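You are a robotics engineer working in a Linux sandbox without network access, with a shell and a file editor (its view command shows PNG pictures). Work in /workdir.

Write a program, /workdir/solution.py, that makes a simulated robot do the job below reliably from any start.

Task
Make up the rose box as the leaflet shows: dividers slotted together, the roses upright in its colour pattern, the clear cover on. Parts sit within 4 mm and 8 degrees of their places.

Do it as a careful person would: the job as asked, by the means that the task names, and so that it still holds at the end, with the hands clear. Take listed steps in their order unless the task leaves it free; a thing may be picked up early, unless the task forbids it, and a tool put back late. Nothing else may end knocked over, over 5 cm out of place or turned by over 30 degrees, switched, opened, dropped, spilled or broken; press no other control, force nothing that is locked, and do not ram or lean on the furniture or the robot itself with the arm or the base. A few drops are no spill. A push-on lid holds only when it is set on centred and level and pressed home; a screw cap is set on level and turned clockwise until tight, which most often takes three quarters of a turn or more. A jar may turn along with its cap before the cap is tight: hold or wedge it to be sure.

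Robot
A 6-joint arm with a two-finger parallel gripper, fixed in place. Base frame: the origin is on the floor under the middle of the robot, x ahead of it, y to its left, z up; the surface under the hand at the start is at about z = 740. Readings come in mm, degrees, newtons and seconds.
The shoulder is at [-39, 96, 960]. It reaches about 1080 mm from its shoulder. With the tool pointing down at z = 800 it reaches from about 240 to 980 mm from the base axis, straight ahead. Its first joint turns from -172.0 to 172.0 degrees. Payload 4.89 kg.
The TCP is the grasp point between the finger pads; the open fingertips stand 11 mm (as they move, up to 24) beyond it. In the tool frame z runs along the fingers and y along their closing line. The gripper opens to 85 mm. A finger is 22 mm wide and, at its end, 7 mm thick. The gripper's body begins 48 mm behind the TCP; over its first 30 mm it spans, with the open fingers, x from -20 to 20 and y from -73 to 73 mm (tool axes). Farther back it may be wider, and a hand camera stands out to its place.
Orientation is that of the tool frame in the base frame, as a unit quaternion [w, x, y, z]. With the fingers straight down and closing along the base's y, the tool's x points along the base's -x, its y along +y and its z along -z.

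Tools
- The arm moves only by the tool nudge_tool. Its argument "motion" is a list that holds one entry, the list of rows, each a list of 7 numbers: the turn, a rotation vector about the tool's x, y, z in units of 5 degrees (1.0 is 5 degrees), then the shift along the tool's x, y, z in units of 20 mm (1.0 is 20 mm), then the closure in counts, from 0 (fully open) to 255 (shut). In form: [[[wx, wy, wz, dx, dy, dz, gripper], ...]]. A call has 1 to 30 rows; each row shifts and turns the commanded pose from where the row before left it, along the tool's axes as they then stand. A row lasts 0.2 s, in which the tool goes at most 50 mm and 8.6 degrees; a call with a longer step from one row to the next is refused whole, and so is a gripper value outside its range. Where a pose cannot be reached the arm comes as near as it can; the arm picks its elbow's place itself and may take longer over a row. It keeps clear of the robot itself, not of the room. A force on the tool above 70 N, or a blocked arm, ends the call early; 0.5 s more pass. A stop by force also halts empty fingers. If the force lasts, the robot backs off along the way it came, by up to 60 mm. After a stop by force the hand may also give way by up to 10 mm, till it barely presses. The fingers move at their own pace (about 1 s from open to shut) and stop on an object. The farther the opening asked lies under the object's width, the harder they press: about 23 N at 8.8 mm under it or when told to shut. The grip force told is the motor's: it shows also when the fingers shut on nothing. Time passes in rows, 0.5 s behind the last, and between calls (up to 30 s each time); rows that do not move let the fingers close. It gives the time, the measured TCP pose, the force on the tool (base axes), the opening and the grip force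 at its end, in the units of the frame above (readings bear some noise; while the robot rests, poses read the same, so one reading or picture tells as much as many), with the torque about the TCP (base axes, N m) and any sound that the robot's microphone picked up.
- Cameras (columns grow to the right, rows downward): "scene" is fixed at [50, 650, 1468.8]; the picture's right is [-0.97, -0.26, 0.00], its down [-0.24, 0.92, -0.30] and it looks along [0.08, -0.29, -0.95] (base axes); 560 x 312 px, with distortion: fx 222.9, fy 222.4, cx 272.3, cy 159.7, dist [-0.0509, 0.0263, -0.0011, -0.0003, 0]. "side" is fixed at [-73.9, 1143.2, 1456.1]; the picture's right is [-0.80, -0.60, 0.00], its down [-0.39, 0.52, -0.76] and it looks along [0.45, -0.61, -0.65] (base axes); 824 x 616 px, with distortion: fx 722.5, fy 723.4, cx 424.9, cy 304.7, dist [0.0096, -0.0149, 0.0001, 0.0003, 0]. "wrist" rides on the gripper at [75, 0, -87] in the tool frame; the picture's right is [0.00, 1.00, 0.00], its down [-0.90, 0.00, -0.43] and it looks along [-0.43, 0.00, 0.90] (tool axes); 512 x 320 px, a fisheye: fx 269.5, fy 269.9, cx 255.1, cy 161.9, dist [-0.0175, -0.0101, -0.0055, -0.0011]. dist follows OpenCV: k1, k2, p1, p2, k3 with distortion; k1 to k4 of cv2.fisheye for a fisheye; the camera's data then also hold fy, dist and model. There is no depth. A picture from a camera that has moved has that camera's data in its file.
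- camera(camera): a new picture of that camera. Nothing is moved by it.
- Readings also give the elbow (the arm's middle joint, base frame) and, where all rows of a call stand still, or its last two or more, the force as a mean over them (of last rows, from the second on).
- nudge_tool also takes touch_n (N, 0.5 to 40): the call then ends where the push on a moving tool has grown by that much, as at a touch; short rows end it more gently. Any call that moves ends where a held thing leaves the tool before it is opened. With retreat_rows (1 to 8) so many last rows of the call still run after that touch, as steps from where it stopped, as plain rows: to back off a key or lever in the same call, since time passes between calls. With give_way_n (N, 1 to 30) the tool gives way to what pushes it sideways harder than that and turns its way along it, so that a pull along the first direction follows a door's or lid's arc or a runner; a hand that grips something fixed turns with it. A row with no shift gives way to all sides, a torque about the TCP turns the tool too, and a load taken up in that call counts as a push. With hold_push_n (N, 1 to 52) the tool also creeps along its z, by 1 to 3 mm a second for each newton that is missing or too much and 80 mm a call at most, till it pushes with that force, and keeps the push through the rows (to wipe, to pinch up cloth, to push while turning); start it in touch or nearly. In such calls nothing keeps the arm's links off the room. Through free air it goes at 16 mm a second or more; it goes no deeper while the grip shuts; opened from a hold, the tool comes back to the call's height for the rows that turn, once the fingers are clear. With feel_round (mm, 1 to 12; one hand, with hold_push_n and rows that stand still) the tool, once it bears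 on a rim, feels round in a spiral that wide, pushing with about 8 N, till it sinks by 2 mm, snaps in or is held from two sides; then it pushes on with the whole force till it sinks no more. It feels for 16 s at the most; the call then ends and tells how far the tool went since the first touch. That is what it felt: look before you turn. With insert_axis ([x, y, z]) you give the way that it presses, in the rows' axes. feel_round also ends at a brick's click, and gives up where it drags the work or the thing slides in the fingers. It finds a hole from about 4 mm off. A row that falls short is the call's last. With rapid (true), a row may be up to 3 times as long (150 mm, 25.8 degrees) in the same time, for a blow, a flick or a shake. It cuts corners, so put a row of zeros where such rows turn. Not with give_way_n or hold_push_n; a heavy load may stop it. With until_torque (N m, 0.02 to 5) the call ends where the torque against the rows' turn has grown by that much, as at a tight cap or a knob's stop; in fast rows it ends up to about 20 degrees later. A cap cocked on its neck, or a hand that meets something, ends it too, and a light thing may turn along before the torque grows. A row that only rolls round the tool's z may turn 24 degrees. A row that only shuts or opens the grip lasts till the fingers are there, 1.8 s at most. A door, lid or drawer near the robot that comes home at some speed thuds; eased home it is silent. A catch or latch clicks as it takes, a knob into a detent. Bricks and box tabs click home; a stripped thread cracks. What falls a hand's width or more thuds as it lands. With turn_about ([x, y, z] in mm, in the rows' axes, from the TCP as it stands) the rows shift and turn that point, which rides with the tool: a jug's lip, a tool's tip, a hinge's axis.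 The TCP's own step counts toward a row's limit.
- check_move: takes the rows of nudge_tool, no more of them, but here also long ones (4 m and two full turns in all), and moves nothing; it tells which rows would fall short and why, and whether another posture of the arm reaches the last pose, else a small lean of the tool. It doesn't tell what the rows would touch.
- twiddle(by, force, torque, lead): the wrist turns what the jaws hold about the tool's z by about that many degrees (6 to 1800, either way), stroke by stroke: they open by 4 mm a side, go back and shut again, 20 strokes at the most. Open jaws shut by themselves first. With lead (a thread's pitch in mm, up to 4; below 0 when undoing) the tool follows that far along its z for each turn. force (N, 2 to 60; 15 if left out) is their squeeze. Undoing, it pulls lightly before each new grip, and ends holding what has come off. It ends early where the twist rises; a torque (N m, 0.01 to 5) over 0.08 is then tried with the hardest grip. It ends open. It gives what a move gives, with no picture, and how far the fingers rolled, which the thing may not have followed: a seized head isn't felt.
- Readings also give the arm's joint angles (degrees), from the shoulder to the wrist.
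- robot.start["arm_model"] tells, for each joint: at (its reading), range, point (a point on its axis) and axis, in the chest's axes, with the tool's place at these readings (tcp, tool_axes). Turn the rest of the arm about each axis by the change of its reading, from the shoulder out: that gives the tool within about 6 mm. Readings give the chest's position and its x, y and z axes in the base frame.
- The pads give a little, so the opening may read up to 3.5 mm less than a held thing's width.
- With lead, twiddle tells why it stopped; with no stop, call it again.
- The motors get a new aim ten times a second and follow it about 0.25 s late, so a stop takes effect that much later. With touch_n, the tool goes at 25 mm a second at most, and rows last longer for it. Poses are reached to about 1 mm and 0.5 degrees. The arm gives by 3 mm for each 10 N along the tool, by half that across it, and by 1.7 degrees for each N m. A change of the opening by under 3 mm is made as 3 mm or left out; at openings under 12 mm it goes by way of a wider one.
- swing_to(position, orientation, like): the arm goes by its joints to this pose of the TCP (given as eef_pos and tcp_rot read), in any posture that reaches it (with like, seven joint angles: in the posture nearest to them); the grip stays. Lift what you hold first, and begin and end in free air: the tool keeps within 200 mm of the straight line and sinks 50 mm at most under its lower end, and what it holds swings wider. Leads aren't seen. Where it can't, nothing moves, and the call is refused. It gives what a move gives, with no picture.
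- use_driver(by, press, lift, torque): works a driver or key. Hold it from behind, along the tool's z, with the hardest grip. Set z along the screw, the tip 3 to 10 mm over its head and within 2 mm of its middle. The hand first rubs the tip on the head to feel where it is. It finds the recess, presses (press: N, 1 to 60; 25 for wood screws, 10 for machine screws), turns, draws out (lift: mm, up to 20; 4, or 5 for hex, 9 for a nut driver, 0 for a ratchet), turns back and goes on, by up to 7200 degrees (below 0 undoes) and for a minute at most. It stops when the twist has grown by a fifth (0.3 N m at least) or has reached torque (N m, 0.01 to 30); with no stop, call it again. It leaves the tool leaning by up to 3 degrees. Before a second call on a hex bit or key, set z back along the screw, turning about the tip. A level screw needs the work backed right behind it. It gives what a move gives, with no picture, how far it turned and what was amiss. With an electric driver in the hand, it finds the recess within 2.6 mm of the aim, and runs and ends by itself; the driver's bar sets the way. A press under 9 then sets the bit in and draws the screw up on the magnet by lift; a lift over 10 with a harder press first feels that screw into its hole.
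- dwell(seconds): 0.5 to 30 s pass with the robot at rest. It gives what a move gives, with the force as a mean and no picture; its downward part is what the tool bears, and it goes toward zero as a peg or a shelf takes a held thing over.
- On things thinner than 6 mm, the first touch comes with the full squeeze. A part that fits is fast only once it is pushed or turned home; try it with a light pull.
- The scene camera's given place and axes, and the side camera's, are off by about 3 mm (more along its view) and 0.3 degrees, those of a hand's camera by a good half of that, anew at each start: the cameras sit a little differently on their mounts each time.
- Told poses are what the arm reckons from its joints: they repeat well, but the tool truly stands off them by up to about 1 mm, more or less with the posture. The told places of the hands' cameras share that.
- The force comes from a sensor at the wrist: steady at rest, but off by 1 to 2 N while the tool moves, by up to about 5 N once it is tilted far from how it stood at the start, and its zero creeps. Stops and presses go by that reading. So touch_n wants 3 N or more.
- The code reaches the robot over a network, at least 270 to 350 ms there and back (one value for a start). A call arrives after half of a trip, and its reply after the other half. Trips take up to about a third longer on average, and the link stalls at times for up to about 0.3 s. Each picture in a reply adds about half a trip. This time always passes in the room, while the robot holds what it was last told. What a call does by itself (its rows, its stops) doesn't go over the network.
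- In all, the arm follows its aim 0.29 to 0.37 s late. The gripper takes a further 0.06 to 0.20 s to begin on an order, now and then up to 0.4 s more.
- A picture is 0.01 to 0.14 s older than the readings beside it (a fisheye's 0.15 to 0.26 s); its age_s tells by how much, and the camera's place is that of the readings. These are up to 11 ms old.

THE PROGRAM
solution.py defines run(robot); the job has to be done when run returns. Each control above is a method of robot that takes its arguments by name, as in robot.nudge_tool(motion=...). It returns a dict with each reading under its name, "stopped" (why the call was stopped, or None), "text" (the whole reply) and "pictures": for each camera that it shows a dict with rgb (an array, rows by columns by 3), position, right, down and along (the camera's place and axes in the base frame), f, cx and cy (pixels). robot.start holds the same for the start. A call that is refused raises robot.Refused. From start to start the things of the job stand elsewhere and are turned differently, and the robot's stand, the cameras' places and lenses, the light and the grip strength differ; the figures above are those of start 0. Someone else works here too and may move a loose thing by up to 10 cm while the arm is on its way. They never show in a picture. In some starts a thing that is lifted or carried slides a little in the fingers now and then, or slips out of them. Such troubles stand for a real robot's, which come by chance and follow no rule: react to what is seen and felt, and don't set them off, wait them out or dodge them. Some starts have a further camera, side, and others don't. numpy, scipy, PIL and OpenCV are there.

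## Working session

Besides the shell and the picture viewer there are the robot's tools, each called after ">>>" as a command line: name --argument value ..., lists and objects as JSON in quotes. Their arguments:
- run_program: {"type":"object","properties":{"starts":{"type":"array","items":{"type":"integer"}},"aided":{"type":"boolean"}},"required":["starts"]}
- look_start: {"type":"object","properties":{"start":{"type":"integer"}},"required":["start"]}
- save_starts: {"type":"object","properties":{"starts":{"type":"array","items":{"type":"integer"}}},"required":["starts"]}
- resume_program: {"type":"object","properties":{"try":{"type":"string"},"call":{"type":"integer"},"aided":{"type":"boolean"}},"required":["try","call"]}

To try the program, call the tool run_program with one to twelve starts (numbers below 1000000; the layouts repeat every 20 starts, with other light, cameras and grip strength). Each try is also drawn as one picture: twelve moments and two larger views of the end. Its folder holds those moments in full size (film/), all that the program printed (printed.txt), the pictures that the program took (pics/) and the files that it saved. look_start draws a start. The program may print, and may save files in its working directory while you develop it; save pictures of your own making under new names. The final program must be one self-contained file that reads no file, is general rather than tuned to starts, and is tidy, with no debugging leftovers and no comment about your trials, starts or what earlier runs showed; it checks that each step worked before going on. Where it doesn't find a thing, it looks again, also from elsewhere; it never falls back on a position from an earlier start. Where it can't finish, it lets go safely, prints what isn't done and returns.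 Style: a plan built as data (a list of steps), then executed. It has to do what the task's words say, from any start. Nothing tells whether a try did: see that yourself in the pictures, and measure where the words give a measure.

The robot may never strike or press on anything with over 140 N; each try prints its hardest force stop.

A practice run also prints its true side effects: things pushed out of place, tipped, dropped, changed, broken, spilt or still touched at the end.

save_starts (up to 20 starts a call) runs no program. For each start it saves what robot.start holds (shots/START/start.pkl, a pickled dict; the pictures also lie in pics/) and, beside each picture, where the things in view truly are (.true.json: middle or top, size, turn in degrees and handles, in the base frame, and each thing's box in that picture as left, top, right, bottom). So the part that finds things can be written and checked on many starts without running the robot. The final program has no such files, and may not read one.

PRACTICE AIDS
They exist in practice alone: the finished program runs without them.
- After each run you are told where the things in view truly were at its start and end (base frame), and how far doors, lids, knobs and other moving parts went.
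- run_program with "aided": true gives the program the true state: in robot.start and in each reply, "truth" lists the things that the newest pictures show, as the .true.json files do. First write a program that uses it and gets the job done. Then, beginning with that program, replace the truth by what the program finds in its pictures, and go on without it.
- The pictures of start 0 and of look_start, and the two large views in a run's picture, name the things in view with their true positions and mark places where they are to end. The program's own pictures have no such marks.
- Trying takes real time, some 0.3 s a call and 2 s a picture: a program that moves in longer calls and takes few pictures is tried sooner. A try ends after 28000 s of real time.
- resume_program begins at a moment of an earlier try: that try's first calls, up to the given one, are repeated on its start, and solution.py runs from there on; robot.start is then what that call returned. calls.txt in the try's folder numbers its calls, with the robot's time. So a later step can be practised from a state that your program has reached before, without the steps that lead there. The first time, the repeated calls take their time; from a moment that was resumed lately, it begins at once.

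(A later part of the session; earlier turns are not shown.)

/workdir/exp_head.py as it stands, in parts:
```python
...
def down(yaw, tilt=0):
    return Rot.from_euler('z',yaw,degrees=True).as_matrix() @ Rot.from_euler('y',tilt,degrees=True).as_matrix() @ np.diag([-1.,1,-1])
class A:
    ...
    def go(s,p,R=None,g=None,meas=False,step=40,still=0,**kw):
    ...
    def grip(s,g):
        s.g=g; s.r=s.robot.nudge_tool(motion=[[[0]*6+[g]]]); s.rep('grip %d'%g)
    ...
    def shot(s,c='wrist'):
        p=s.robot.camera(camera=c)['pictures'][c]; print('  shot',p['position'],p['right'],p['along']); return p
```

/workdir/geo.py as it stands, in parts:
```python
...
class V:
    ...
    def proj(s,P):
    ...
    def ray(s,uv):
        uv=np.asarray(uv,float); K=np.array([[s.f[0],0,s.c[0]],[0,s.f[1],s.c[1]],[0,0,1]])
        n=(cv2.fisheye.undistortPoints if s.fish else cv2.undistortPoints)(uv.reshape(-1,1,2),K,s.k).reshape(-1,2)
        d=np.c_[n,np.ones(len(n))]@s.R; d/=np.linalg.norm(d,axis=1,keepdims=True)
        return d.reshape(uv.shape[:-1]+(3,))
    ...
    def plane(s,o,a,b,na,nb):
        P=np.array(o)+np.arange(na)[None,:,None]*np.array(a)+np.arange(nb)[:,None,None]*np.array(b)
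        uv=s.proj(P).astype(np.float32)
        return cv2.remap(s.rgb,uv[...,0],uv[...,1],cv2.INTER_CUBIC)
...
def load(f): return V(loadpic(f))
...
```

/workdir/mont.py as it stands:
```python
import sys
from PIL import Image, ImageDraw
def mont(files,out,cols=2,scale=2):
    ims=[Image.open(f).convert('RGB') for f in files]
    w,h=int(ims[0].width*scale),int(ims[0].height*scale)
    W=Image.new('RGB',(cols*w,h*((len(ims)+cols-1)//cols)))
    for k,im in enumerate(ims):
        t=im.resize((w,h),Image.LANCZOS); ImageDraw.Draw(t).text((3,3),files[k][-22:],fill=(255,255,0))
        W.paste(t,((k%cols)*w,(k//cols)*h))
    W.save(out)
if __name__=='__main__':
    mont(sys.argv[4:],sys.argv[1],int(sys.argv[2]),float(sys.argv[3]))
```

```bash
cd /workdir; cat > fitlab.py <<'EOF'
from geo import *
import glob
from scipy.ndimage import gaussian_filter1d
from scipy.optimize import least_squares
from scipy.spatial.transform import Rotation as Rot
np.set_printoptions(suppress=True,precision=2,linewidth=200)
def mounted(v,m):
    import copy; w=copy.copy(v); w.p=v.p+m[:3]@v.R; w.R=Rot.from_rotvec(np.radians(m[3:6])).as_matrix()@v.R; return w
def band(v,img,a,b,width,reach,step=5,minc=0.03):
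    L=np.linalg.norm(b-a); d=(b-a)/L; n3=np.cross([0,0,1],d)
    P=a+np.linspace(0,L,max(2,int(L/step)))[:,None]*d
    uv=v.proj(P); tg=v.proj(P+d)-uv; tg/=np.linalg.norm(tg,axis=1,keepdims=True); nn=tg[:,::-1]*[-1,1]
    sc=np.abs(((v.proj(P+n3)-uv)*nn).sum(1)); out=[]
    for u,t,n,s in zip(uv,tg,nn,sc):
        h=max(width*s/2,1.1); r=max(reach*s,1.5)
        k=int((r+h+2)*4); o=np.arange(-k,k+1)/4
        g=(u+o[None,:,None]*n+np.arange(-2,3)[:,None,None]*t).astype(np.float32)
        if g.min()<1 or g[...,0].max()>img.shape[1]-2 or g[...,1].max()>img.shape[0]-2: continue
        pr=cv2.remap(img,g[...,0],g[...,1],cv2.INTER_CUBIC).mean(0)
        gr=gaussian_filter1d(pr,2.4,order=1)*4
        c=np.arange(-r,r,0.05)
        sco=np.sqrt(np.clip(np.interp(c-h,o,gr),0,None)*np.clip(-np.interp(c+h,o,gr),0,None))
        i=sco.argmax()
        if 0<i<len(c)-1 and sco[i]>minc*(np.interp(c[i],o,pr)+20): out.append(u+c[i]*n)
    return np.array(out).reshape(-1,2)
def rect(x,y,yaw,z,a,b,inset=0):
    c,s=np.cos(np.radians(yaw)),np.sin(np.radians(yaw)); T=lambda p,q: np.array([x+c*p-s*q,y+s*p+c*q,z])
    return [(T(-a+inset,b),T(a-inset,b)),(T(-a+inset,-b),T(a-inset,-b)),(T(a,-b+inset),T(a,b-inset)),(T(-a,-b+inset),T(-a,b-inset))]
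def res(v,rays,a,b):
    n=np.cross(a-v.p,b-v.p); n/=np.linalg.norm(n); return 270*(rays@(v.R@n))
if __name__=='__main__':
  for run,ids in (('003',[4,14,19,22,25,27,30,32,35,37]),('002',[2,4,7,9,13,32,34])):
    vs=[load(f'runs/{run}_start0/pics/{i:03d}_wrist.png') for i in ids]
    x=np.array([424,424,90,792,117.5,89.5,0,0,0,0,0,0.])
    for reach in (4,2,1.2):
        obs=[]
        for k,v in enumerate(vs):
            w=mounted(v,x[6:]); img=v.rgb.astype(np.float32).mean(2)
            for j,(a,b) in enumerate(rect(*x[:6],5)):
                uv=band(w,img,a,b,2,reach)
                if len(uv): obs.append((k,j,v.ray(uv)@v.R.T))
        def f(x):
            ws=[mounted(v,x[6:]) for v in vs]; S=rect(*x[:6])
            return np.concatenate([res(ws[k],r,*S[j]) for k,j,r in obs])
        s=least_squares(f,x,loss='cauchy',f_scale=0.4); x=s.x; print(x,np.median(np.abs(s.fun)),len(s.fun))
    ws=[mounted(v,x[6:]) for v in vs]; S=rect(*x[:6])
    for k in range(len(vs)): print(ids[k],[(j,len(r),round(float(np.median(res(ws[k],r,*S[j]))),2)) for kk,j,r in obs if kk==k])
EOF
python3 fitlab.py
```

```text
[424.89 425.49  90.09 793.71 116.89  88.01   0.28   1.88  -0.05   0.21  -0.09  -0.09] 0.14210049517660556 1015
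[424.9  425.52  90.1  793.66 116.87  88.02   0.32   1.86  -0.01   0.21  -0.08  -0.08] 0.134693980674965 1030
[424.9  425.52  90.1  793.66 116.87  88.02   0.33   1.86  -0.01   0.21  -0.08  -0.08] 0.14747742224304122 1024
4 [(0, 44, 0.17), (1, 35, -0.1), (2, 30, 0.1), (3, 29, 0.15)]
14 [(0, 36, -0.04), (1, 37, 0.11), (2, 33, 0.15)]
19 [(0, 35, -0.35), (1, 38, -0.16), (3, 31, -0.09)]
22 [(0, 31, 0.58), (1, 29, 0.15), (3, 30, -0.1)]
25 [(0, 44, -0.14), (1, 32, -0.1), (2, 29, -0.1), (3, 29, 0.1)]
27 [(0, 35, 0.03), (1, 32, -0.18), (2, 33, 0.11)]
30 [(0, 22, -0.09), (1, 19, 0.69), (2, 30, -0.08)]
32 [(0, 18, -0.33), (1, 22, 0.12), (2, 30, -0.1)]
35 [(0, 44, -0.1), (1, 43, -0.35), (2, 33, -0.1), (3, 32, -0.11)]
37 [(0, 22, 0.13), (1, 19, 0.07), (3, 18, -0.51)]
[424.82 425.14  89.85 794.8  116.76  87.9   -0.34   2.45  -0.84   0.14  -0.11  -0.36] 0.19531830434102948 661
[424.82 425.14  89.84 793.09 116.76  87.9   -0.24   1.69   0.71   0.14  -0.09  -0.35] 0.16166470451050818 702
[424.81 425.14  89.85 792.9  116.74  87.9   -0.29   1.58   0.89   0.15  -0.1   -0.35] 0.15205719228780007 703
2 [(0, 44, 0.11), (1, 40, -0.1), (2, 33, -0.14), (3, 29, -0.15)]
4 [(0, 44, -0.16), (1, 40, 0.09), (2, 24, 0.16), (3, 29, 0.15)]
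7 [(0, 22, -0.42), (1, 29, -0.12), (3, 26, -0.1)]
9 [(0, 26, 0.18), (1, 33, 0.38), (3, 17, 0.11)]
13 [(0, 20, 0.76), (1, 23, -0.15), (2, 28, 0.0)]
32 [(0, 43, -0.1), (1, 34, -0.11), (2, 27, -0.13), (3, 23, 0.14)]
34 [(0, 24, 0.15), (1, 25, 0.6), (2, 3, 0.44), (3, 17, 0.14)]
```

```bash
cd /workdir; python3 -c "
from fitlab import *
from PIL import ImageDraw
m=np.array([0.3,1.3,1.2,0.21,-0.08,-0.08])
L=lambda n,r='003': mounted(load(f'runs/{r}_start0/pics/{n:03d}_wrist.png'),m)
def grid(im,o,s,step=5):
    im=Image.fromarray(np.clip(im.astype(float)*1.4,0,255).astype('uint8')); d=ImageDraw.Draw(im)
    for i in range(0,im.width,int(step/s)): d.line([(i,0),(i,6)],fill=(255,255,0)); d.text((i+1,6),'%g'%(o[0]+i*s),fill=(255,255,0)) if (i//int(step/s))%2==0 else 0
    for i in range(0,im.height,int(step/s)): d.line([(0,i),(6,i)],fill=(255,255,0)); d.text((7,i),'%g'%(o[1]-i*s),fill=(255,255,0))
    return im
W=Image.new('RGB',(1500,860))
s=0.125
W.paste(grid(L(32).plane([430,425.5+116-4,800],[s,0,0],[0,0,-s],400,440),(430,800),s),(0,0))
W.paste(grid(L(30).plane([430,425.5+116-4,800],[s,0,0],[0,0,-s],400,440),(430,800),s),(400,0))
W.paste(grid(L(37).plane([430,425.5-116+4,800],[s,0,0],[0,0,-s],400,440),(430,800),s),(800,0))
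s=1/6
W.paste(grid(L(54).plane([516.5,585,788],[0,s,0],[0,0,-s],1500,210+0),(585,788),s),(0,440))
W.paste(grid(L(18,'002').plane([438.5,585,783],[0,s,0],[0,0,-s],1500,210),(585,783),s),(0,650))
W.save('v/a.png')
"
```

```text
(no output)
```

View /workdir/v/a.png

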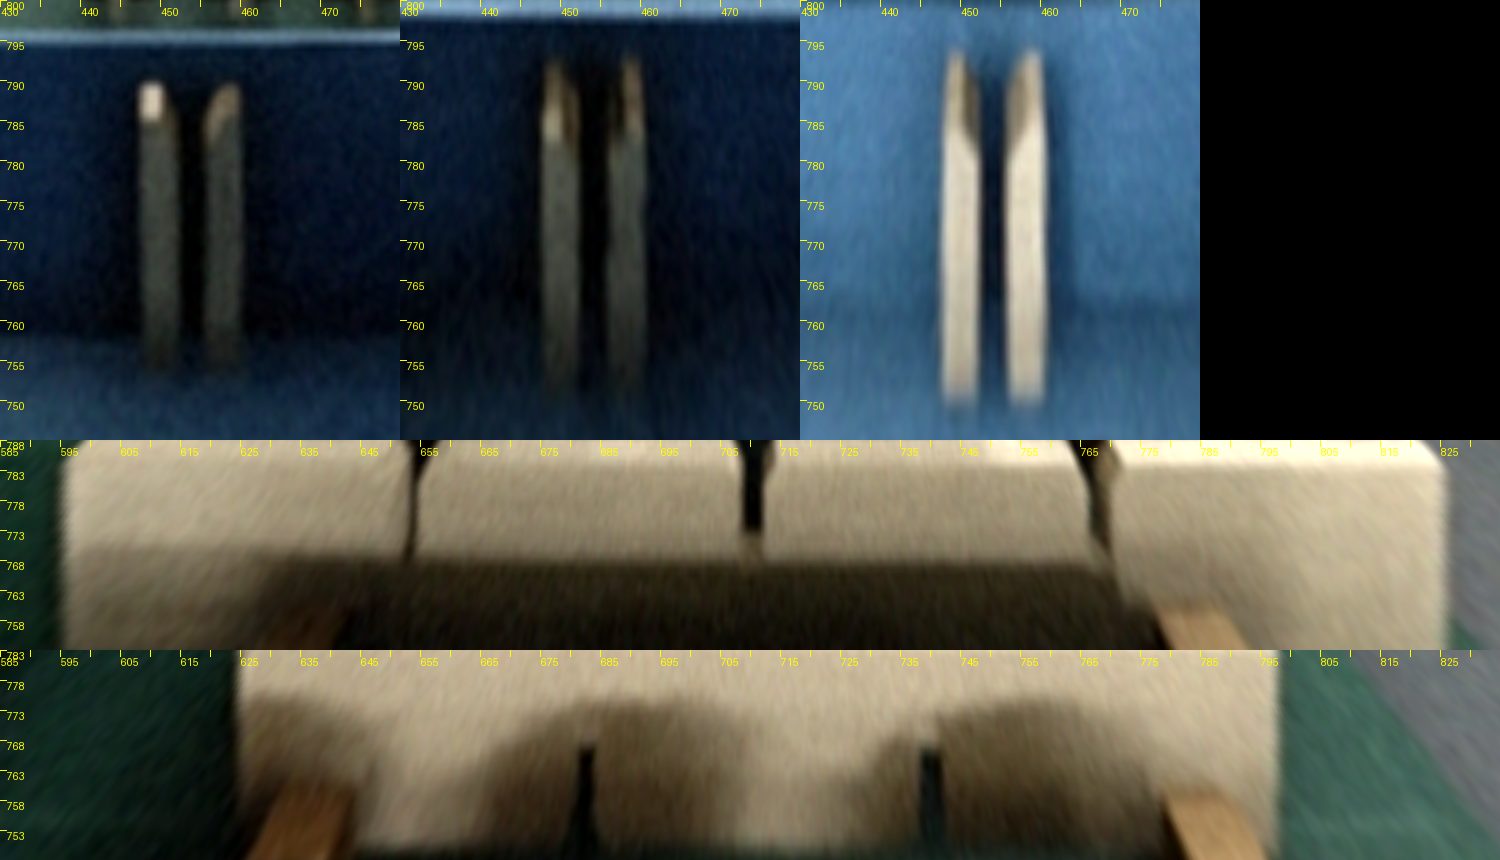

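```bash
cd /workdir; cat > t1.py <<'EOF'
from fitlab import *
import pickle
from scipy import ndimage as ndi
for i in range(20):
    s=pickle.load(open(f'shots/{i}/start.pkl','rb'))
    T={}
    for c in ['side','scene','wrist']:
        for t in json.load(open(f'shots/{i}/pics/000_{c}.true.json'))['things']: T[(t['name'],tuple(t['centre']))]=t
    sd=sorted([t for t in T.values() if t['name']=='short divider'],key=lambda t:np.hypot(*t['centre'][:2]))[0]
    a=np.radians(sd['yaw']+180); u=np.array([np.cos(a),np.sin(a)]); w=np.array([u[1],-u[0]])
    c=np.array(sd['centre'][:2])-285*u-15*w
    v=V(s['pictures']['side']); r=v.rgb.astype(float)
    r=cv2.GaussianBlur(r,(0,0),1)
    ye=(r[...,0]>2.0*r[...,2])&(r[...,1]>1.7*r[...,2])&(r[...,1]>0.6*r[...,0])&(r[...,1]<r[...,0])&(r[...,0]>110)
    yy,xx=np.nonzero(ye); P=v.onz(np.c_[xx,yy].astype(float),816)[:,:2]; q=np.c_[(P-c)@u,(P-c)@w]
    k=(q[:,0]<-130)&(q[:,0]>-600)&(np.abs(q[:,1])<220); m=np.median(P[k],0) if k.any() else c
    col=lambda vv,p: cv2.GaussianBlur(vv.rgb,(0,0),1.5)[tuple(np.clip(vv.proj(np.array(p,float)).round().astype(int)[::-1],0,np.array(vv.rgb.shape[:2])-1))]
    sc=V(s['pictures']['scene'])
    print(i,'box',c.round(),'cover',m.round(),'kit',np.round([(m-c)@u,(m-c)@w]),'r',round(np.hypot(m[0]-60,m[1])),'rmax',round(max(np.hypot(t['centre'][0]-60,t['centre'][1]) for t in T.values())),
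      'box',col(sc,[*c,752]),'mat',col(sc,[*(c-150*u-130*w),749]),'table',col(sc,[*(c+520*u+50*w),740]))
EOF
python3 t1.py
```

```text
0 box [425. 425.] cover [367.  46.] kit [-379.  -58.] r 310 rmax 912 box [ 73 112 137] mat [17 40 30] table [63 70 69]
1 box [849. 106.] cover [1086. -104.] kit [-317.   19.] r 1032 rmax 777 box [ 89 126 151] mat [36 69 58] table [77 81 80]
2 box [475. 425.] cover [461. 126.] kit [-299.  -14.] r 420 rmax 888 box [ 84 120 147] mat [28 57 50] table [77 83 85]
3 box [425. 425.] cover [459. 114.] kit [-311.   34.] r 415 rmax 870 box [102 142 174] mat [43 78 69] table [ 95 100 102]
4 box [425. 425.] cover [350. 118.] kit [-307.  -75.] r 313 rmax 867 box [119 153 172] mat [56 87 69] table [103 105  98]
5 box [ 675. -525.] cover [ 551. -824.] kit [-299. -124.] r 960 rmax 772 box [ 87 125 152] mat [43 53 46] table [65 71 73]
6 box [ 725. -475.] cover [ 711. -828.] kit [-353.  -14.] r 1053 rmax 807 box [138 182 213] mat [ 90 126 113] table [100 107 110]
7 box [425. 425.] cover [395. 151.] kit [-274.  -30.] r 367 rmax 867 box [113 144 167] mat [58 86 71] table [109 107 103]
8 box [425. 425.] cover [441. 140.] kit [-285.   16.] r 406 rmax 867 box [127 163 194] mat [ 68 101  88] table [112 115 115]
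9 box [525. 425.] cover [476.  82.] kit [-343.  -49.] r 424 rmax 1012 box [ 79 114 138] mat [32 63 53] table [70 76 76]
10 box [778.  35.] cover [1020. -135.] kit [-291.   51.] r 969 rmax 690 box [ 99 138 166] mat [39 74 63] table [81 85 85]
11 box [425. 425.] cover [428. 135.] kit [-290.    3.] r 392 rmax 962 box [120 154 180] mat [64 94 81] table [ 98 100  97]
12 box [475. 425.] cover [497. 123.] kit [-302.   22.] r 454 rmax 988 box [ 82 112 135] mat [36 64 54] table [73 74 74]
13 box [425. 425.] cover [387.  53.] kit [-372.  -38.] r 332 rmax 867 box [ 86 120 140] mat [49 76 63] table [78 80 77]
14 box [425. 375.] cover [366. -17.] kit [-392.  -59.] r 307 rmax 821 box [ 82 118 147] mat [34 65 58] table [72 77 81]
15 box [525. 675.] cover [901. 642.] kit [-376.  -33.] r 1058 rmax 814 box [ 91 131 157] mat [36 72 60] table [84 90 88]
16 box [625. 475.] cover [1010.  538.] kit [-385.   63.] r 1092 rmax 770 box [ 94 130 152] mat [28 53 40] table [100 101  97]
17 box [475. 375.] cover [477.  44.] kit [-331.    2.] r 420 rmax 849 box [ 80 116 137] mat [33 62 52] table [69 76 75]
18 box [475. 375.] cover [399.  22.] kit [-353.  -76.] r 340 rmax 849 box [ 75 110 131] mat [23 48 35] table [80 82 77]
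19 box [849. 106.] cover [1094.  -90.] kit [-311.   35.] r 1038 rmax 777 box [112 151 178] mat [49 86 73] table [101 105 103]
```

```bash
cd /workdir; cat exp_head.py > solution.py; cat >> solution.py <<'EOF'
def run(robot):
    a=A(robot); c=np.array([384,47.]); ang=16.0
    a.go([424,424,950],down(0))
    a.go([*c,980],down(ang),still=2); a.shot()
    a.go([*c,980],down(ang-90),still=2); a.shot()
    a.go([*c,870],down(ang-90),still=2); a.shot()
    a.go([*c,865],down(ang-90,-35),still=2); a.shot()
    a.go([*c,870],down(ang),still=2); a.shot()
    a.go([*c,865],down(ang,-35),still=2); a.shot()
    a.go([*c,890],down(ang),g=255,still=2); a.grip(255)
    e=np.array([np.cos(np.radians(ang)),np.sin(np.radians(ang))]); n=np.array([-e[1],e[0]])
    for d in (0*e,30*e,45*e,60*e,50*n):
        a.go([*(c+d),875],meas=True); a.go([*(c+d),825],touch_n=3,step=3); print('TOUCH',d,a.r['eef_pos'][2]-24.3); a.go([*(c+d),875],meas=True)
    a.go([*c,875],g=120,meas=True); a.go([*c,842],still=1); a.grip(255); a.shot()
    a.go([*c,900],still=3); a.shot(); a.shot('side')
    a.go([*c,842],still=1); a.grip(0); a.go([*c,875]);a.shot()
    a.go([*c,875],down(ang-90)); a.go([*c,842],still=1); 
    for g in (20,40,60,100,255): a.grip(g)
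    a.shot(); a.grip(0); a.go([*c,900])
    # is the box loose?
    a.go([425,425,900],down(0),g=255); a.go([425,520,810]); a.go([425,545,810],touch_n=10,step=2); a.go([425,500,810],meas=True); a.go([425,425,900],g=0,still=2); a.shot()
EOF
```

```text
(no output)
```

>>> run_program --starts '[0]'

```text
start 0: the program ran to its end; ended at 95 s after 57 calls; force stops 0; side effects: none; picture: runs/004_start0/film.png
truly, at the start (base frame, mm): long divider middle [518.0, 710.0, 766.0], turned -90.0 degrees; long divider middle [544.0, 710.0, 766.0], turned -90.0 degrees; short divider middle [440.0, 710.0, 766.0], turned -90.0 degrees; short divider middle [466.0, 710.0, 766.0], turned -90.0 degrees; short divider middle [492.0, 710.0, 766.0], turned -90.0 degrees; red paper rose middle [260.0, 529.0, 777.0], turned -12.0 degrees; pink paper rose middle [386.0, 741.0, 777.0], turned -90.0 degrees; pink paper rose middle [314.0, 876.0, 760.0], turned 29.0 degrees; red paper rose middle [386.0, 617.0, 777.0], turned -90.0 degrees; pink paper rose middle [324.0, 679.0, 777.0], turned -90.0 degrees; white paper rose middle [262.0, 741.0, 777.0], turned -90.0 degrees; white paper rose middle [386.0, 803.0, 777.0], turned -90.0 degrees; pink paper rose middle [261.0, 645.0, 777.0], turned 107.0 degrees; red paper rose middle [386.0, 679.0, 777.0], turned -90.0 degrees; pink paper rose middle [263.0, 414.0, 777.0], turned -28.0 degrees; pink paper rose middle [262.0, 803.0, 777.0], turned -90.0 degrees
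truly, at the end (base frame, mm): long divider middle [518.0, 710.0, 766.0], turned -90.0 degrees; long divider middle [544.0, 710.0, 766.0], turned -90.0 degrees; short divider middle [440.0, 710.0, 766.0], turned -90.0 degrees; short divider middle [466.0, 710.0, 766.0], turned -90.0 degrees; short divider middle [492.0, 710.0, 766.0], turned -90.0 degrees; red paper rose middle [260.0, 529.0, 777.0], turned -12.0 degrees; pink paper rose middle [386.0, 741.0, 777.0], turned -90.0 degrees; pink paper rose middle [314.0, 876.0, 760.0], turned 29.0 degrees; red paper rose middle [386.0, 617.0, 777.0], turned -90.0 degrees; pink paper rose middle [324.0, 679.0, 777.0], turned -90.0 degrees; white paper rose middle [262.0, 741.0, 777.0], turned -90.0 degrees; white paper rose middle [386.0, 803.0, 777.0], turned -90.0 degrees; pink paper rose middle [261.0, 645.0, 777.0], turned 107.0 degrees; red paper rose middle [386.0, 679.0, 777.0], turned -90.0 degrees; pink paper rose middle [263.0, 414.0, 777.0], turned -28.0 degrees; pink paper rose middle [262.0, 803.0, 777.0], turned -90.0 degrees
0.65]
go err [ 0.6 -0.2 -0.6] [0.32 0.16 0.1 ] pos [384.6, 46.8, 841.4] t 62.7 F [-0.1, 0.4, -2.5] M [-0.08, -0.01, 0.01] w 18.0 22.6 None
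grip 0 err [ 0.8 -0.2 -0.5] [0.34 0.05 0.1 ] pos [384.8, 46.8, 841.5] t 64.9 F [0.3, 0.1, -0.2] M [-0.03, 0.04, 0.01] w 85.2 0.0 None
go err [ 0.7 -0.4 -0.5] [ 0.36 -0.07  0.1 ] pos [384.7, 46.6, 874.5] t 66.1 F [-0.2, 0.0, -0.9] M [-0.01, 0.0, -0.01] w 85.2 0.2 None
  shot [312.4  25.8 961.5] [-0.28  0.96  0.01] [ 0.41  0.13 -0.9 ]
go err [ 0.7 -0.4 -0.8] [ 0.43 -0.18  0.17] pos [384.7, 46.6, 874.2] t 69.9 F [-0.1, -0.1, -0.6] M [0.0, -0.02, 0.01] w 85.2 0.1 None
go err [ 0.7  0.  -0.3] [ 0.44 -0.18  0.26] pos [384.7, 47.0, 841.7] t 71.3 F [-0.4, -0.2, -0.1] M [0.03, -0.06, 0.03] w 85.2 0.0 None
grip 20 err [ 0.6  0.  -0.2] [ 0.37 -0.28  0.26] pos [384.6, 47.0, 841.8] t 72.7 F [-0.1, -0.3, -0.3] M [0.05, -0.02, 0.03] w 78.4 0.1 None
grip 40 err [ 1.2 -0.2  1.4] [ 0.23 -0.46  0.26] pos [385.2, 46.8, 843.4] t 74.2 F [1.5, 0.9, 3.3] M [-0.01, -0.06, 0.29] w 74.8 16.5 None
grip 60 err [ 1.3 -0.1  1.6] [ 0.21 -0.3   0.26] pos [385.3, 46.9, 843.6] t 76.0 F [1.5, 1.0, 5.4] M [0.03, -0.1, 0.28] w 74.4 22.3 None
grip 100 err [ 1.3 -0.1  1.7] [ 0.21 -0.3   0.26] pos [385.3, 46.9, 843.7] t 77.2 F [1.8, 1.2, 5.6] M [0.0, -0.05, 0.27] w 74.4 22.1 None
grip 255 err [ 1.3 -0.1  1.7] [ 0.21 -0.3   0.26] pos [385.3, 46.9, 843.7] t 78.4 F [1.5, 1.5, 6.0] M [-0.06, -0.09, 0.28] w 74.4 21.5 None
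  shot [363.7 119.  931.5] [0.96 0.28 0.  ] [ 0.12 -0.41 -0.9 ]
grip 0 err [1.1 0.1 1.8] [ 0.05 -0.32  0.26] pos [385.1, 47.1, 843.8] t 81.0 F [0.0, 0.3, -0.8] M [-0.04, -0.01, 0.0] w 85.2 0.1 None
go err [ 0.5 -0.4 -0.6] [ 0.14 -0.39  0.26] pos [384.5, 46.6, 899.4] t 82.4 F [-0.4, 0.3, -0.9] M [-0.06, -0.06, -0.02] w 85.2 0.1 None
go err [-0.1  0.1  0.7] [ 0.11 -0.34  0.23] pos [424.9, 425.1, 900.7] t 85.4 F [-0.4, -0.4, -0.6] M [0.07, -0.06, -0.01] w 0.0 18.5 None
go err [-0.3  1.   1.3] [0.23 0.   0.11] pos [424.7, 521.0, 811.3] t 87.2 F [0.4, -0.1, -0.6] M [0.03, 0.08, 0.01] w 0.0 19.0 None
go err [0.1 0.1 2.2] [ 0.34 -0.11  0.11] pos [425.1, 545.1, 812.2] t 90.8 F [0.4, -1.9, -0.2] M [0.1, 0.01, 0.0] w 0.0 17.9 None
go err [ 0.1  0.  -0.1] [-0.11 -0.11  0.11] pos [425.1, 500.0, 809.9] t 92.2 F [-0.4, 0.4, -0.6] M [-0.07, -0.04, 0.0] w 0.0 18.7 None
go err [-0.2  0.1 -0.4] [ 0.   -0.23  0.11] pos [424.8, 425.1, 899.6] t 94.2 F [-0.1, 0.1, -0.8] M [-0.02, -0.01, 0.01] w 85.2 0.1 None
  shot [349.6 425.4 987. ] [-0.  1. -0.] [ 0.43  0.   -0.9 ]
```

```bash
cd /workdir; d=$(ls -d runs/* | tail -1); echo $d; grep -v "^  shot" $d/printed.txt | sed 's/\] \[[^]]*\] pos/] pos/' | cut -c1-190 | tail -n +9;  f=($d/pics/*wrist.png); python3 mont.py v/a.png 3 1.2 ${f[@]:3:9}
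```

```text
runs/004_start0
grip 255 err [6.  2.4 2.7] pos [390.0, 49.4, 892.7] t 25.4 F [0.2, 0.5, -0.8] M [-0.09, 0.06, -0.02] w 0.0 19.1 None
go err [ 0.2  0.1 -0.1] pos [384.2, 47.1, 874.9] t 26.8 F [-0.3, 0.3, -0.1] M [-0.03, -0.02, 0.0] w 0.0 18.6 None
go err [ 0.2 -0.2 33. ] pos [384.2, 46.8, 858.0] t 29.4 F [-2.5, 0.7, 4.9] M [-0.02, 0.01, -0.02] w 0.0 14.7 stopped in row 8: the force on the tool changed by as much as was asked; the comm
TOUCH [0. 0.] 833.7
go err [-0.3  0.   0. ] pos [383.7, 47.0, 875.0] t 30.6 F [0.0, -0.3, -0.4] M [0.03, 0.01, 0.0] w 0.0 18.9 None
go err [ 0.16  0.23 -0.2 ] pos [413.0, 55.5, 874.8] t 31.7 F [-0.2, 0.2, -0.7] M [-0.01, -0.05, 0.01] w 0.0 18.7 None
go err [ 0.06  0.13 34.3 ] pos [412.9, 55.4, 859.3] t 34.1 F [-0.3, 0.3, 1.3] M [-0.03, -0.03, 0.02] w 0.0 18.3 stopped in row 7: the force on the tool changed by as much as was asked; the c
TOUCH [28.84  8.27] 835.0
go err [-0.04  0.23 -0.1 ] pos [412.8, 55.5, 874.9] t 35.2 F [-0.2, 0.0, -0.6] M [-0.02, -0.04, -0.02] w 0.0 18.4 None
go err [ 0.04 -0.   -0.1 ] pos [427.3, 59.4, 874.9] t 36.4 F [-0.1, 0.1, -0.4] M [-0.05, -0.03, 0.0] w 0.0 18.8 None
go err [ 0.24 -0.4  33.4 ] pos [427.5, 59.0, 858.4] t 38.8 F [0.5, 0.2, 0.7] M [-0.06, -0.01, 0.01] w 0.0 18.7 stopped in row 8: the force on the tool changed by as much as was asked; the co
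TOUCH [43.26 12.4 ] 834.1
go err [-0.26 -0.3  -0.1 ] pos [427.0, 59.1, 874.9] t 40.3 F [0.0, -0.2, -0.6] M [0.0, 0.0, 0.0] w 0.0 18.3 None
go err [-0.18  0.46  0.  ] pos [441.5, 64.0, 875.0] t 41.5 F [-0.3, 0.2, -0.6] M [-0.06, -0.04, 0.0] w 0.0 18.6 None
go err [ 0.62  0.46 14.  ] pos [442.3, 64.0, 839.0] t 45.3 F [-0.3, 0.3, 0.5] M [-0.04, -0.02, 0.03] w 0.0 13.1 stopped in row 15: the force on the tool changed by as much as was asked; the 
TOUCH [57.68 16.54] 814.7
go err [-0.48  0.16  0.1 ] pos [441.2, 63.7, 875.1] t 46.5 F [-0.2, 0.0, -0.9] M [-0.01, -0.03, 0.0] w 0.0 18.7 None
go err [-0.12 -0.26 -0.4 ] pos [370.1, 94.8, 874.6] t 47.8 F [-0.4, -0.3, -0.6] M [0.05, -0.03, -0.01] w 0.0 19.0 None
go err [ 0.18 -0.56 14.  ] pos [370.4, 94.5, 839.0] t 51.6 F [-0.2, 0.3, 0.8] M [-0.04, -0.02, 0.0] w 0.0 13.3 stopped in row 15: the force on the tool changed by as much as was asked; the c
TOUCH [-13.78  48.06] 814.7
go err [-0.62  0.54  0.3 ] pos [369.6, 95.6, 875.3] t 52.9 F [-0.2, -0.2, -1.0] M [0.04, -0.02, -0.01] w 0.0 18.5 None
go err [ 0.3 -0.8 -0.6] pos [384.3, 46.2, 874.4] t 54.2 F [-0.4, 0.8, -0.4] M [-0.12, -0.05, 0.01] w 45.2 0.0 None
go err [ 0.4 -0.2 -0.4] pos [384.4, 46.8, 841.6] t 55.6 F [-0.5, 0.2, 0.0] M [-0.05, -0.05, 0.02] w 45.2 0.0 None
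grip 255 err [ 0.4 -0.1 -0.5] pos [384.4, 46.9, 841.5] t 57.5 F [0.2, 0.0, 0.3] M [0.01, -0.01, 0.04] w 18.0 22.8 None
go err [ 0.1 -0.3 -0.2] pos [384.1, 46.7, 899.8] t 60.0 F [0.1, 0.1, -3.5] M [-0.02, 0.0, 0.01] w 18.0 23.1 None
go err [ 0.6 -0.2 -0.6] pos [384.6, 46.8, 841.4] t 62.7 F [-0.1, 0.4, -2.5] M [-0.08, -0.01, 0.01] w 18.0 22.6 None
grip 0 err [ 0.8 -0.2 -0.5] pos [384.8, 46.8, 841.5] t 64.9 F [0.3, 0.1, -0.2] M [-0.03, 0.04, 0.01] w 85.2 0.0 None
go err [ 0.7 -0.4 -0.5] pos [384.7, 46.6, 874.5] t 66.1 F [-0.2, 0.0, -0.9] M [-0.01, 0.0, -0.01] w 85.2 0.2 None
go err [ 0.7 -0.4 -0.8] pos [384.7, 46.6, 874.2] t 69.9 F [-0.1, -0.1, -0.6] M [0.0, -0.02, 0.01] w 85.2 0.1 None
go err [ 0.7  0.  -0.3] pos [384.7, 47.0, 841.7] t 71.3 F [-0.4, -0.2, -0.1] M [0.03, -0.06, 0.03] w 85.2 0.0 None
grip 20 err [ 0.6  0.  -0.2] pos [384.6, 47.0, 841.8] t 72.7 F [-0.1, -0.3, -0.3] M [0.05, -0.02, 0.03] w 78.4 0.1 None
grip 40 err [ 1.2 -0.2  1.4] pos [385.2, 46.8, 843.4] t 74.2 F [1.5, 0.9, 3.3] M [-0.01, -0.06, 0.29] w 74.8 16.5 None
grip 60 err [ 1.3 -0.1  1.6] pos [385.3, 46.9, 843.6] t 76.0 F [1.5, 1.0, 5.4] M [0.03, -0.1, 0.28] w 74.4 22.3 None
grip 100 err [ 1.3 -0.1  1.7] pos [385.3, 46.9, 843.7] t 77.2 F [1.8, 1.2, 5.6] M [0.0, -0.05, 0.27] w 74.4 22.1 None
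grip 255 err [ 1.3 -0.1  1.7] pos [385.3, 46.9, 843.7] t 78.4 F [1.5, 1.5, 6.0] M [-0.06, -0.09, 0.28] w 74.4 21.5 None
grip 0 err [1.1 0.1 1.8] pos [385.1, 47.1, 843.8] t 81.0 F [0.0, 0.3, -0.8] M [-0.04, -0.01, 0.0] w 85.2 0.1 None
go err [ 0.5 -0.4 -0.6] pos [384.5, 46.6, 899.4] t 82.4 F [-0.4, 0.3, -0.9] M [-0.06, -0.06, -0.02] w 85.2 0.1 None
go err [-0.1  0.1  0.7] pos [424.9, 425.1, 900.7] t 85.4 F [-0.4, -0.4, -0.6] M [0.07, -0.06, -0.01] w 0.0 18.5 None
go err [-0.3  1.   1.3] pos [424.7, 521.0, 811.3] t 87.2 F [0.4, -0.1, -0.6] M [0.03, 0.08, 0.01] w 0.0 19.0 None
go err [0.1 0.1 2.2] pos [425.1, 545.1, 812.2] t 90.8 F [0.4, -1.9, -0.2] M [0.1, 0.01, 0.0] w 0.0 17.9 None
go err [ 0.1  0.  -0.1] pos [425.1, 500.0, 809.9] t 92.2 F [-0.4, 0.4, -0.6] M [-0.07, -0.04, 0.0] w 0.0 18.7 None
go err [-0.2  0.1 -0.4] pos [424.8, 425.1, 899.6] t 94.2 F [-0.1, 0.1, -0.8] M [-0.02, -0.01, 0.01] w 85.2 0.1 None
```

View /workdir/v/a.png

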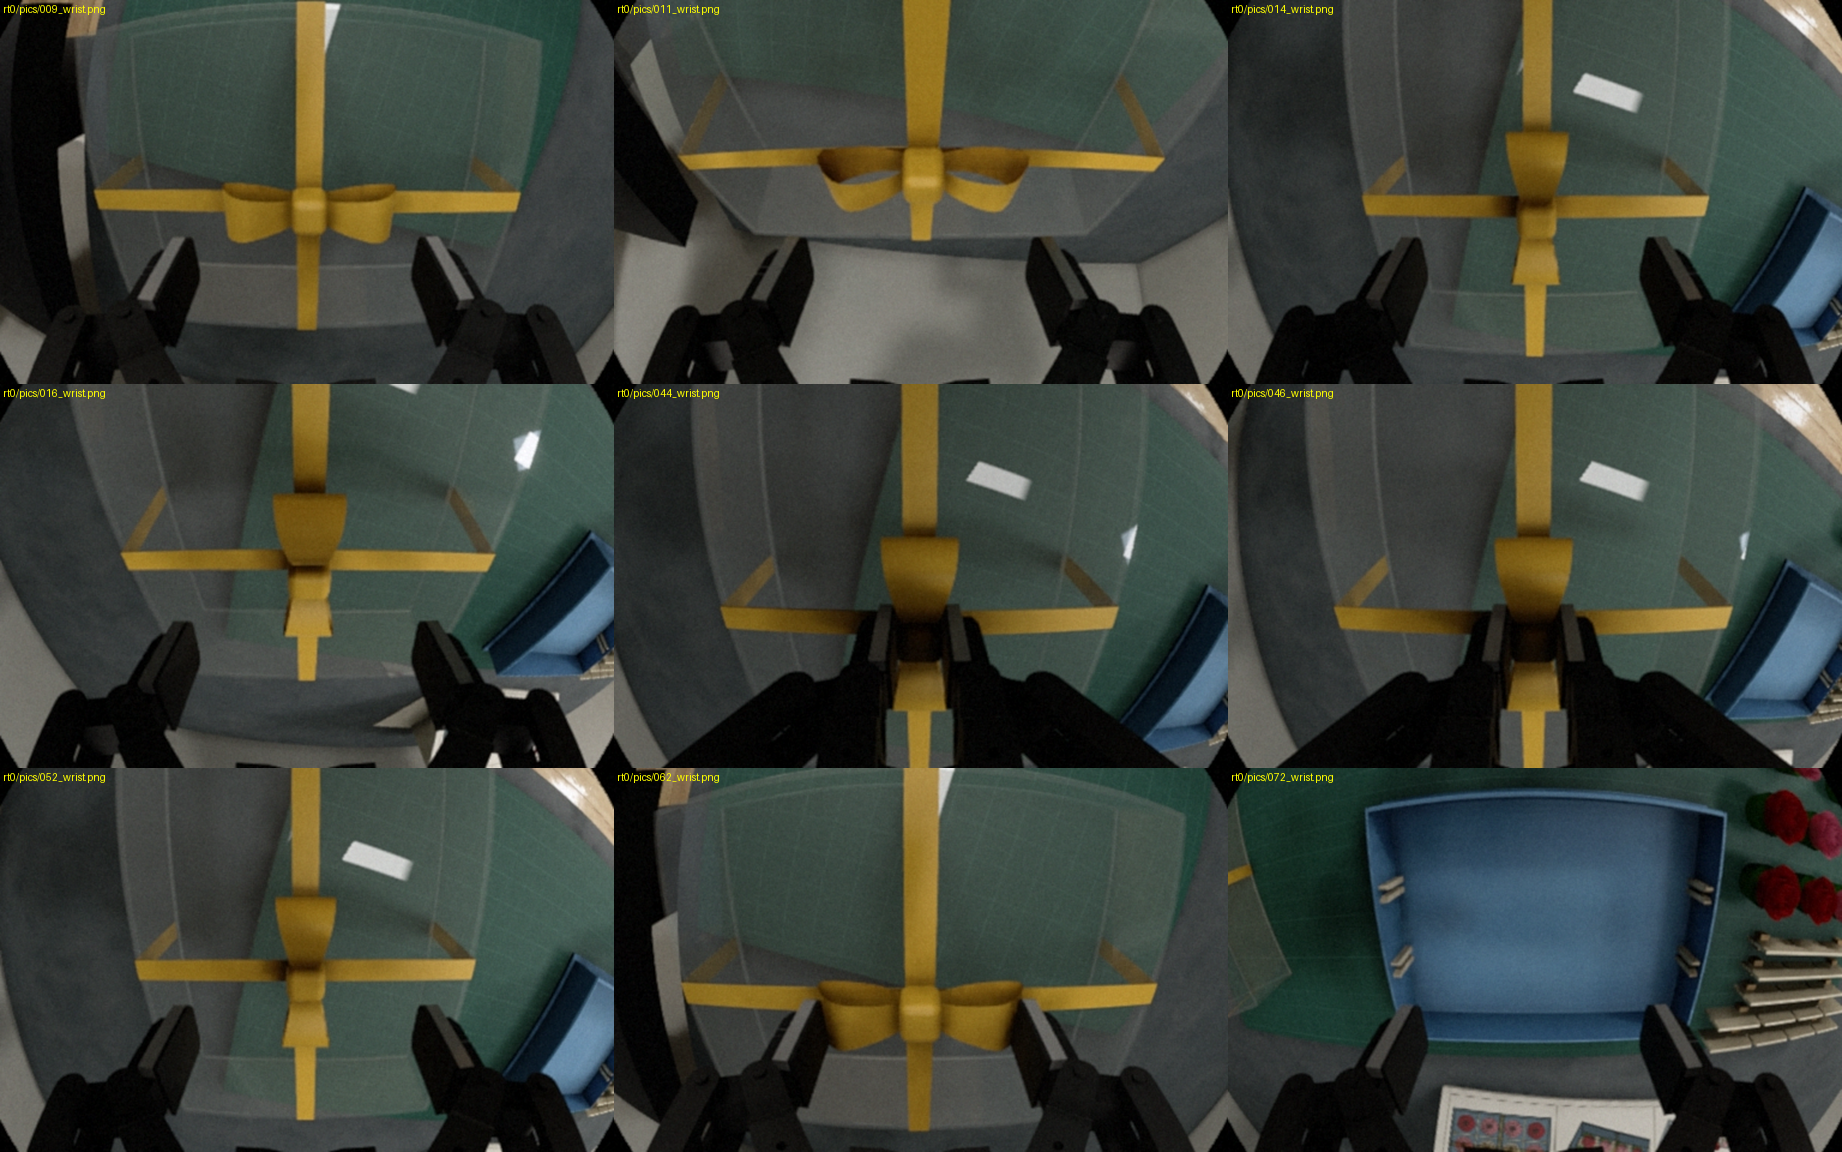

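```bash
cd /workdir; grep -m1 "stopped in" runs/004_start0/printed.txt | cut -c150-; head -9 runs/004_start0/printed.txt | grep -v shot | cut -c1-250;  cat > t2.py <<'EOF'
from fitlab import *
import pickle
def yel(v):
    r=v.rgb.astype(np.float32); return np.clip(np.minimum(r[...,0],1.25*r[...,1])-r[...,2]-10,0,None)
def cross(x,y,yaw,z,a0=45,a=115,b0=16,b=88):
    c,s=np.cos(np.radians(yaw)),np.sin(np.radians(yaw)); T=lambda p,q: np.array([x+c*p-s*q,y+s*p+c*q,z])
    return [(T(a0,0),T(a,0)),(T(-a0,0),T(-a,0)),(T(0,b0),T(0,b)),(T(0,-b0),T(0,-b))]
m=np.array([0.3,1.3,1.2,0.21,-0.08,-0.08])
v=mounted(load('runs/004_start0/pics/072_wrist.png'),m); img=v.rgb.astype(np.float32).mean(2)
x=np.array([425,435,90.])
for reach in (8,3,1.5):
    obs=[(j,v.ray(uv)@v.R.T) for j,(a,b) in enumerate(rect(*x,792,117,88,5)) if len(uv:=band(v,img,a,b,2,reach))]
    s=least_squares(lambda x:np.concatenate([res(v,r,*rect(*x,792,117,88)[j]) for j,r in obs]),x,loss='cauchy',f_scale=.4); x=s.x
print('box after push',x)
import itertools
C={1:(1086,-104),5:(551,-824),6:(711,-828),10:(1020,-135),15:(901,642),16:(1010,538),19:(1094,-90),0:(367,46),4:(350,118),13:(387,53),14:(366,-17),18:(399,22)}
for i,c in C.items():
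    s=pickle.load(open(f'shots/{i}/start.pkl','rb')); v=V(s['pictures']['side']); Y=yel(v)
    Yb=cv2.GaussianBlur(np.clip(Y,0,60),(0,0),1.5); best=(0,)
    t=np.linspace(0,1,8)[:,None]
    for yaw in range(0,180,3):
        P=np.concatenate([a+(b-a)*t for a,b in cross(0,0,yaw,815,20,118,16,90)])
        g=np.stack(np.meshgrid(np.arange(-60,61,4),np.arange(-60,61,4),[0]),-1).reshape(-1,3)+[*c,0]
        uv=v.proj(g[:,None]+P).astype(np.float32); sc=cv2.remap(Yb,uv[...,0],uv[...,1],1).mean(1)
        if sc.max()>best[0]: best=(sc.max(),*g[sc.argmax()][:2],yaw)
    x=np.array(best[1:],float)
    for reach in (6,3):
        obs=[(j,v.ray(uv)@v.R.T) for j,(a,b) in enumerate(cross(*x,815)) if len(uv:=band(v,Y,a,b,12,reach))]
        x=least_squares(lambda x:np.concatenate([res(v,r,*cross(*x,815)[j]) for j,r in obs]),x,loss='cauchy',f_scale=.4).x
    rad=np.degrees(np.arctan2(x[1],x[0]-60))
    print(i,x,'r %.0f radial %.0f long-axis rel %.0f'%(np.hypot(x[0]-60,x[1]),rad,(x[2]-rad+90)%180-90))
EOF
python3 t2.py
```

```text
e force on the tool changed by as much as was asked; the commanded pose now lies on the row's line, as far along as the tool got
go err [ 0.  -0.1  0.1] [0.   0.11 0.  ] pos [424.0, 423.9, 950.1] t 1.6 F [-0.5, 0.1, -0.6] M [-0.02, -0.07, 0.01] w 85.2 0.2 None
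go err [-0.1  0.2  0.5] [ 0.1   0.13 -0.02] pos [383.9, 47.2, 980.5] t 5.0 F [-0.3, 0.2, -0.4] M [-0.05, -0.02, 0.0] w 85.2 0.1 None
go err [-0.1  0.3  0.6] [0.16 0.02 0.01] pos [383.9, 47.3, 980.6] t 9.4 F [-0.1, 0.4, -0.6] M [-0.07, -0.01, 0.0] w 85.2 0.0 None
go err [-0.3  0.1  0.6] [0.16 0.02 0.01] pos [383.7, 47.1, 870.6] t 11.9 F [-0.5, -0.2, -0.3] M [0.03, -0.07, -0.01] w 85.2 0.1 None
go err [ 0.2 -0.4  0.4] [-0.27  0.19 -0.13] pos [384.2, 46.6, 865.4] t 14.9 F [-0.1, 0.7, 0.7] M [-0.06, 0.01, -0.05] w 85.2 0.1 None
box after push [424.85 435.76  90.13]
1 [1090.35  -97.05  154.28] r 1035 radial -5 long-axis rel -20
5 [ 555.28 -822.97   93.18] r 961 radial -59 long-axis rel -28
6 [ 705.08 -824.49   80.74] r 1047 radial -52 long-axis rel -47
10 [1063.03 -170.8   125.16] r 1017 radial -10 long-axis rel -45
15 [900.17 631.98 130.24] r 1051 radial 37 long-axis rel -87
16 [1054.05  566.    123.13] r 1144 radial 30 long-axis rel -87
19 [1098.21  -81.02   54.06] r 1041 radial -4 long-axis rel 59
0 [378.11  52.62  15.53] r 322 radial 9 long-axis rel 6
4 [354.12 120.14   6.41] r 318 radial 22 long-axis rel -16
13 [386.48  50.19  87.67] r 330 radial 9 long-axis rel 79
14 [364.15 -10.52 157.56] r 304 radial -2 long-axis rel -20
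18 [409.9   11.29  15.81] r 350 radial 2 long-axis rel 14
```

```bash
cd /workdir; cat > t3.py <<'EOF'
from fitlab import *
import pickle
from PIL import ImageDraw
C={1:(1090,-97),6:(705,-824),10:(1063,-170),15:(900,632),16:(1010,538),19:(1098,-81)}
W=Image.new('RGB',(6*300,600))
for k,(i,c) in enumerate(C.items()):
    s=pickle.load(open(f'shots/{i}/start.pkl','rb'))
    for j,cam in enumerate(('scene','side')):
        v=V(s['pictures'][cam]); im=Image.fromarray(np.clip(v.plane([c[0]-225,c[1]+225,815],[1.5,0,0],[0,-1.5,0],300,300)*1.4,0,255).astype('uint8')); d=ImageDraw.Draw(im)
        for r in (927,1075):
            a=np.radians(np.arange(-90,90,1.)); d.line([((60+r*np.cos(t)-c[0]+225)/1.5,(c[1]+225-r*np.sin(t))/1.5) for t in a],fill=(255,0,255))
        d.text((2,2),f'{i} {c}'); d.ellipse([148,148,152,152],fill=(255,0,0)); W.paste(im,(k*300,j*300))
W.save('v/a.png')
EOF
python3 t3.py
```

```text
(no output)
```

View /workdir/v/a.png

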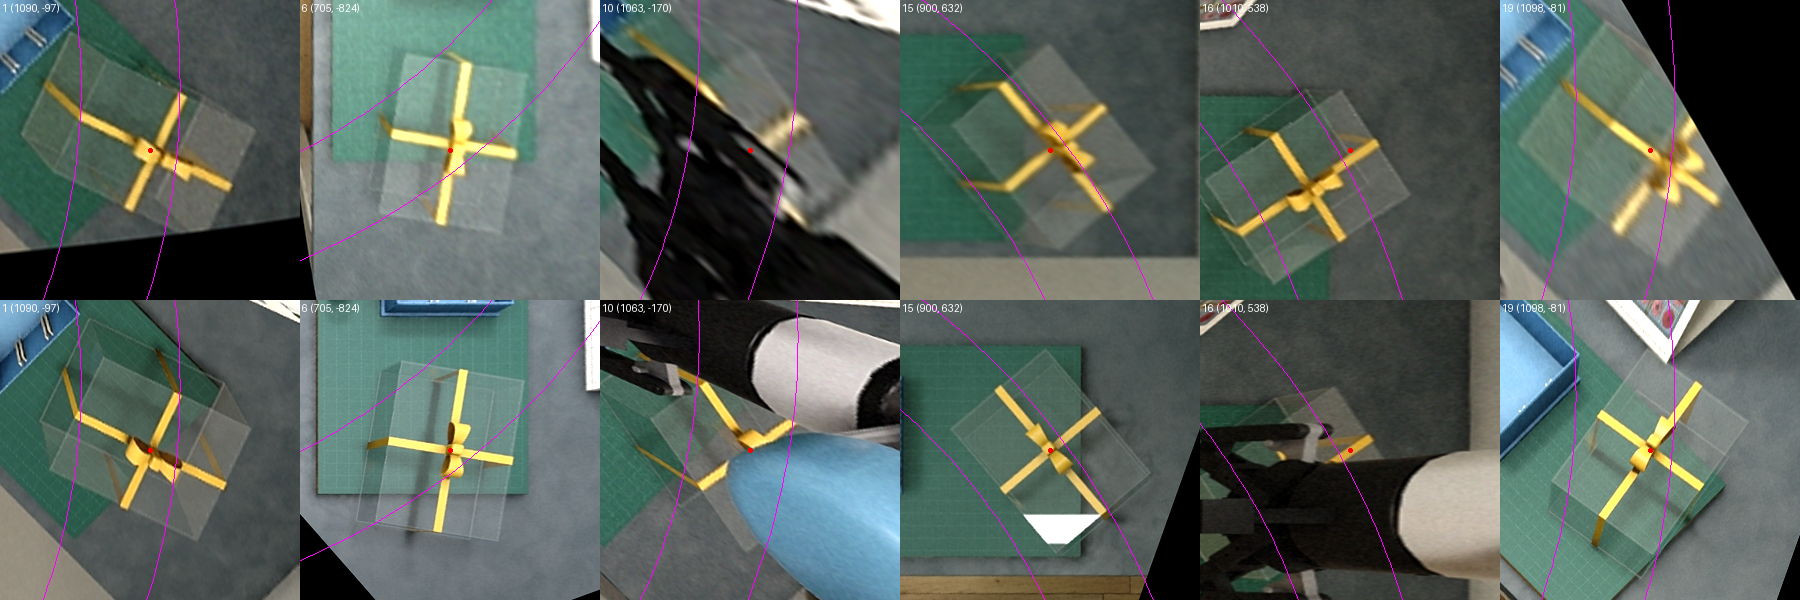

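```bash
cd /workdir; cat > t4.py <<'EOF'
from fitlab import *
import pickle
from PIL import ImageDraw
W=Image.new('RGB',(1560,520))
for k,(i,ax) in enumerate(((8,0),(11,0),(16,1))):
    s=pickle.load(open(f'shots/{i}/start.pkl','rb')); v=V(s['pictures']['side']); p=np.array(s['eef_pos']); e=np.array([[-1,0,0],[0,1,0]][ax],float)
    im=Image.fromarray((255*(v.plane(p-130*e+[0,0,220],e*.5,[0,0,-.5],520,520)/255.)**0.5).astype('uint8')); d=ImageDraw.Draw(im)
    for t in range(-120,121,20): d.line([((t+130)*2,0),((t+130)*2,8)],fill=(255,0,0)); d.text(((t+130)*2-6,8),str(t),fill=(255,0,0))
    for t in range(-200,41,20): d.line([(0,(t+220)*2),(8,(t+220)*2)],fill=(255,0,0)); d.text((10,(t+220)*2-4),str(t),fill=(255,0,0))
    W.paste(im,(k*520,0))
W.save('v/a.png')
EOF
python3 t4.py
```

```text
(no output)
```

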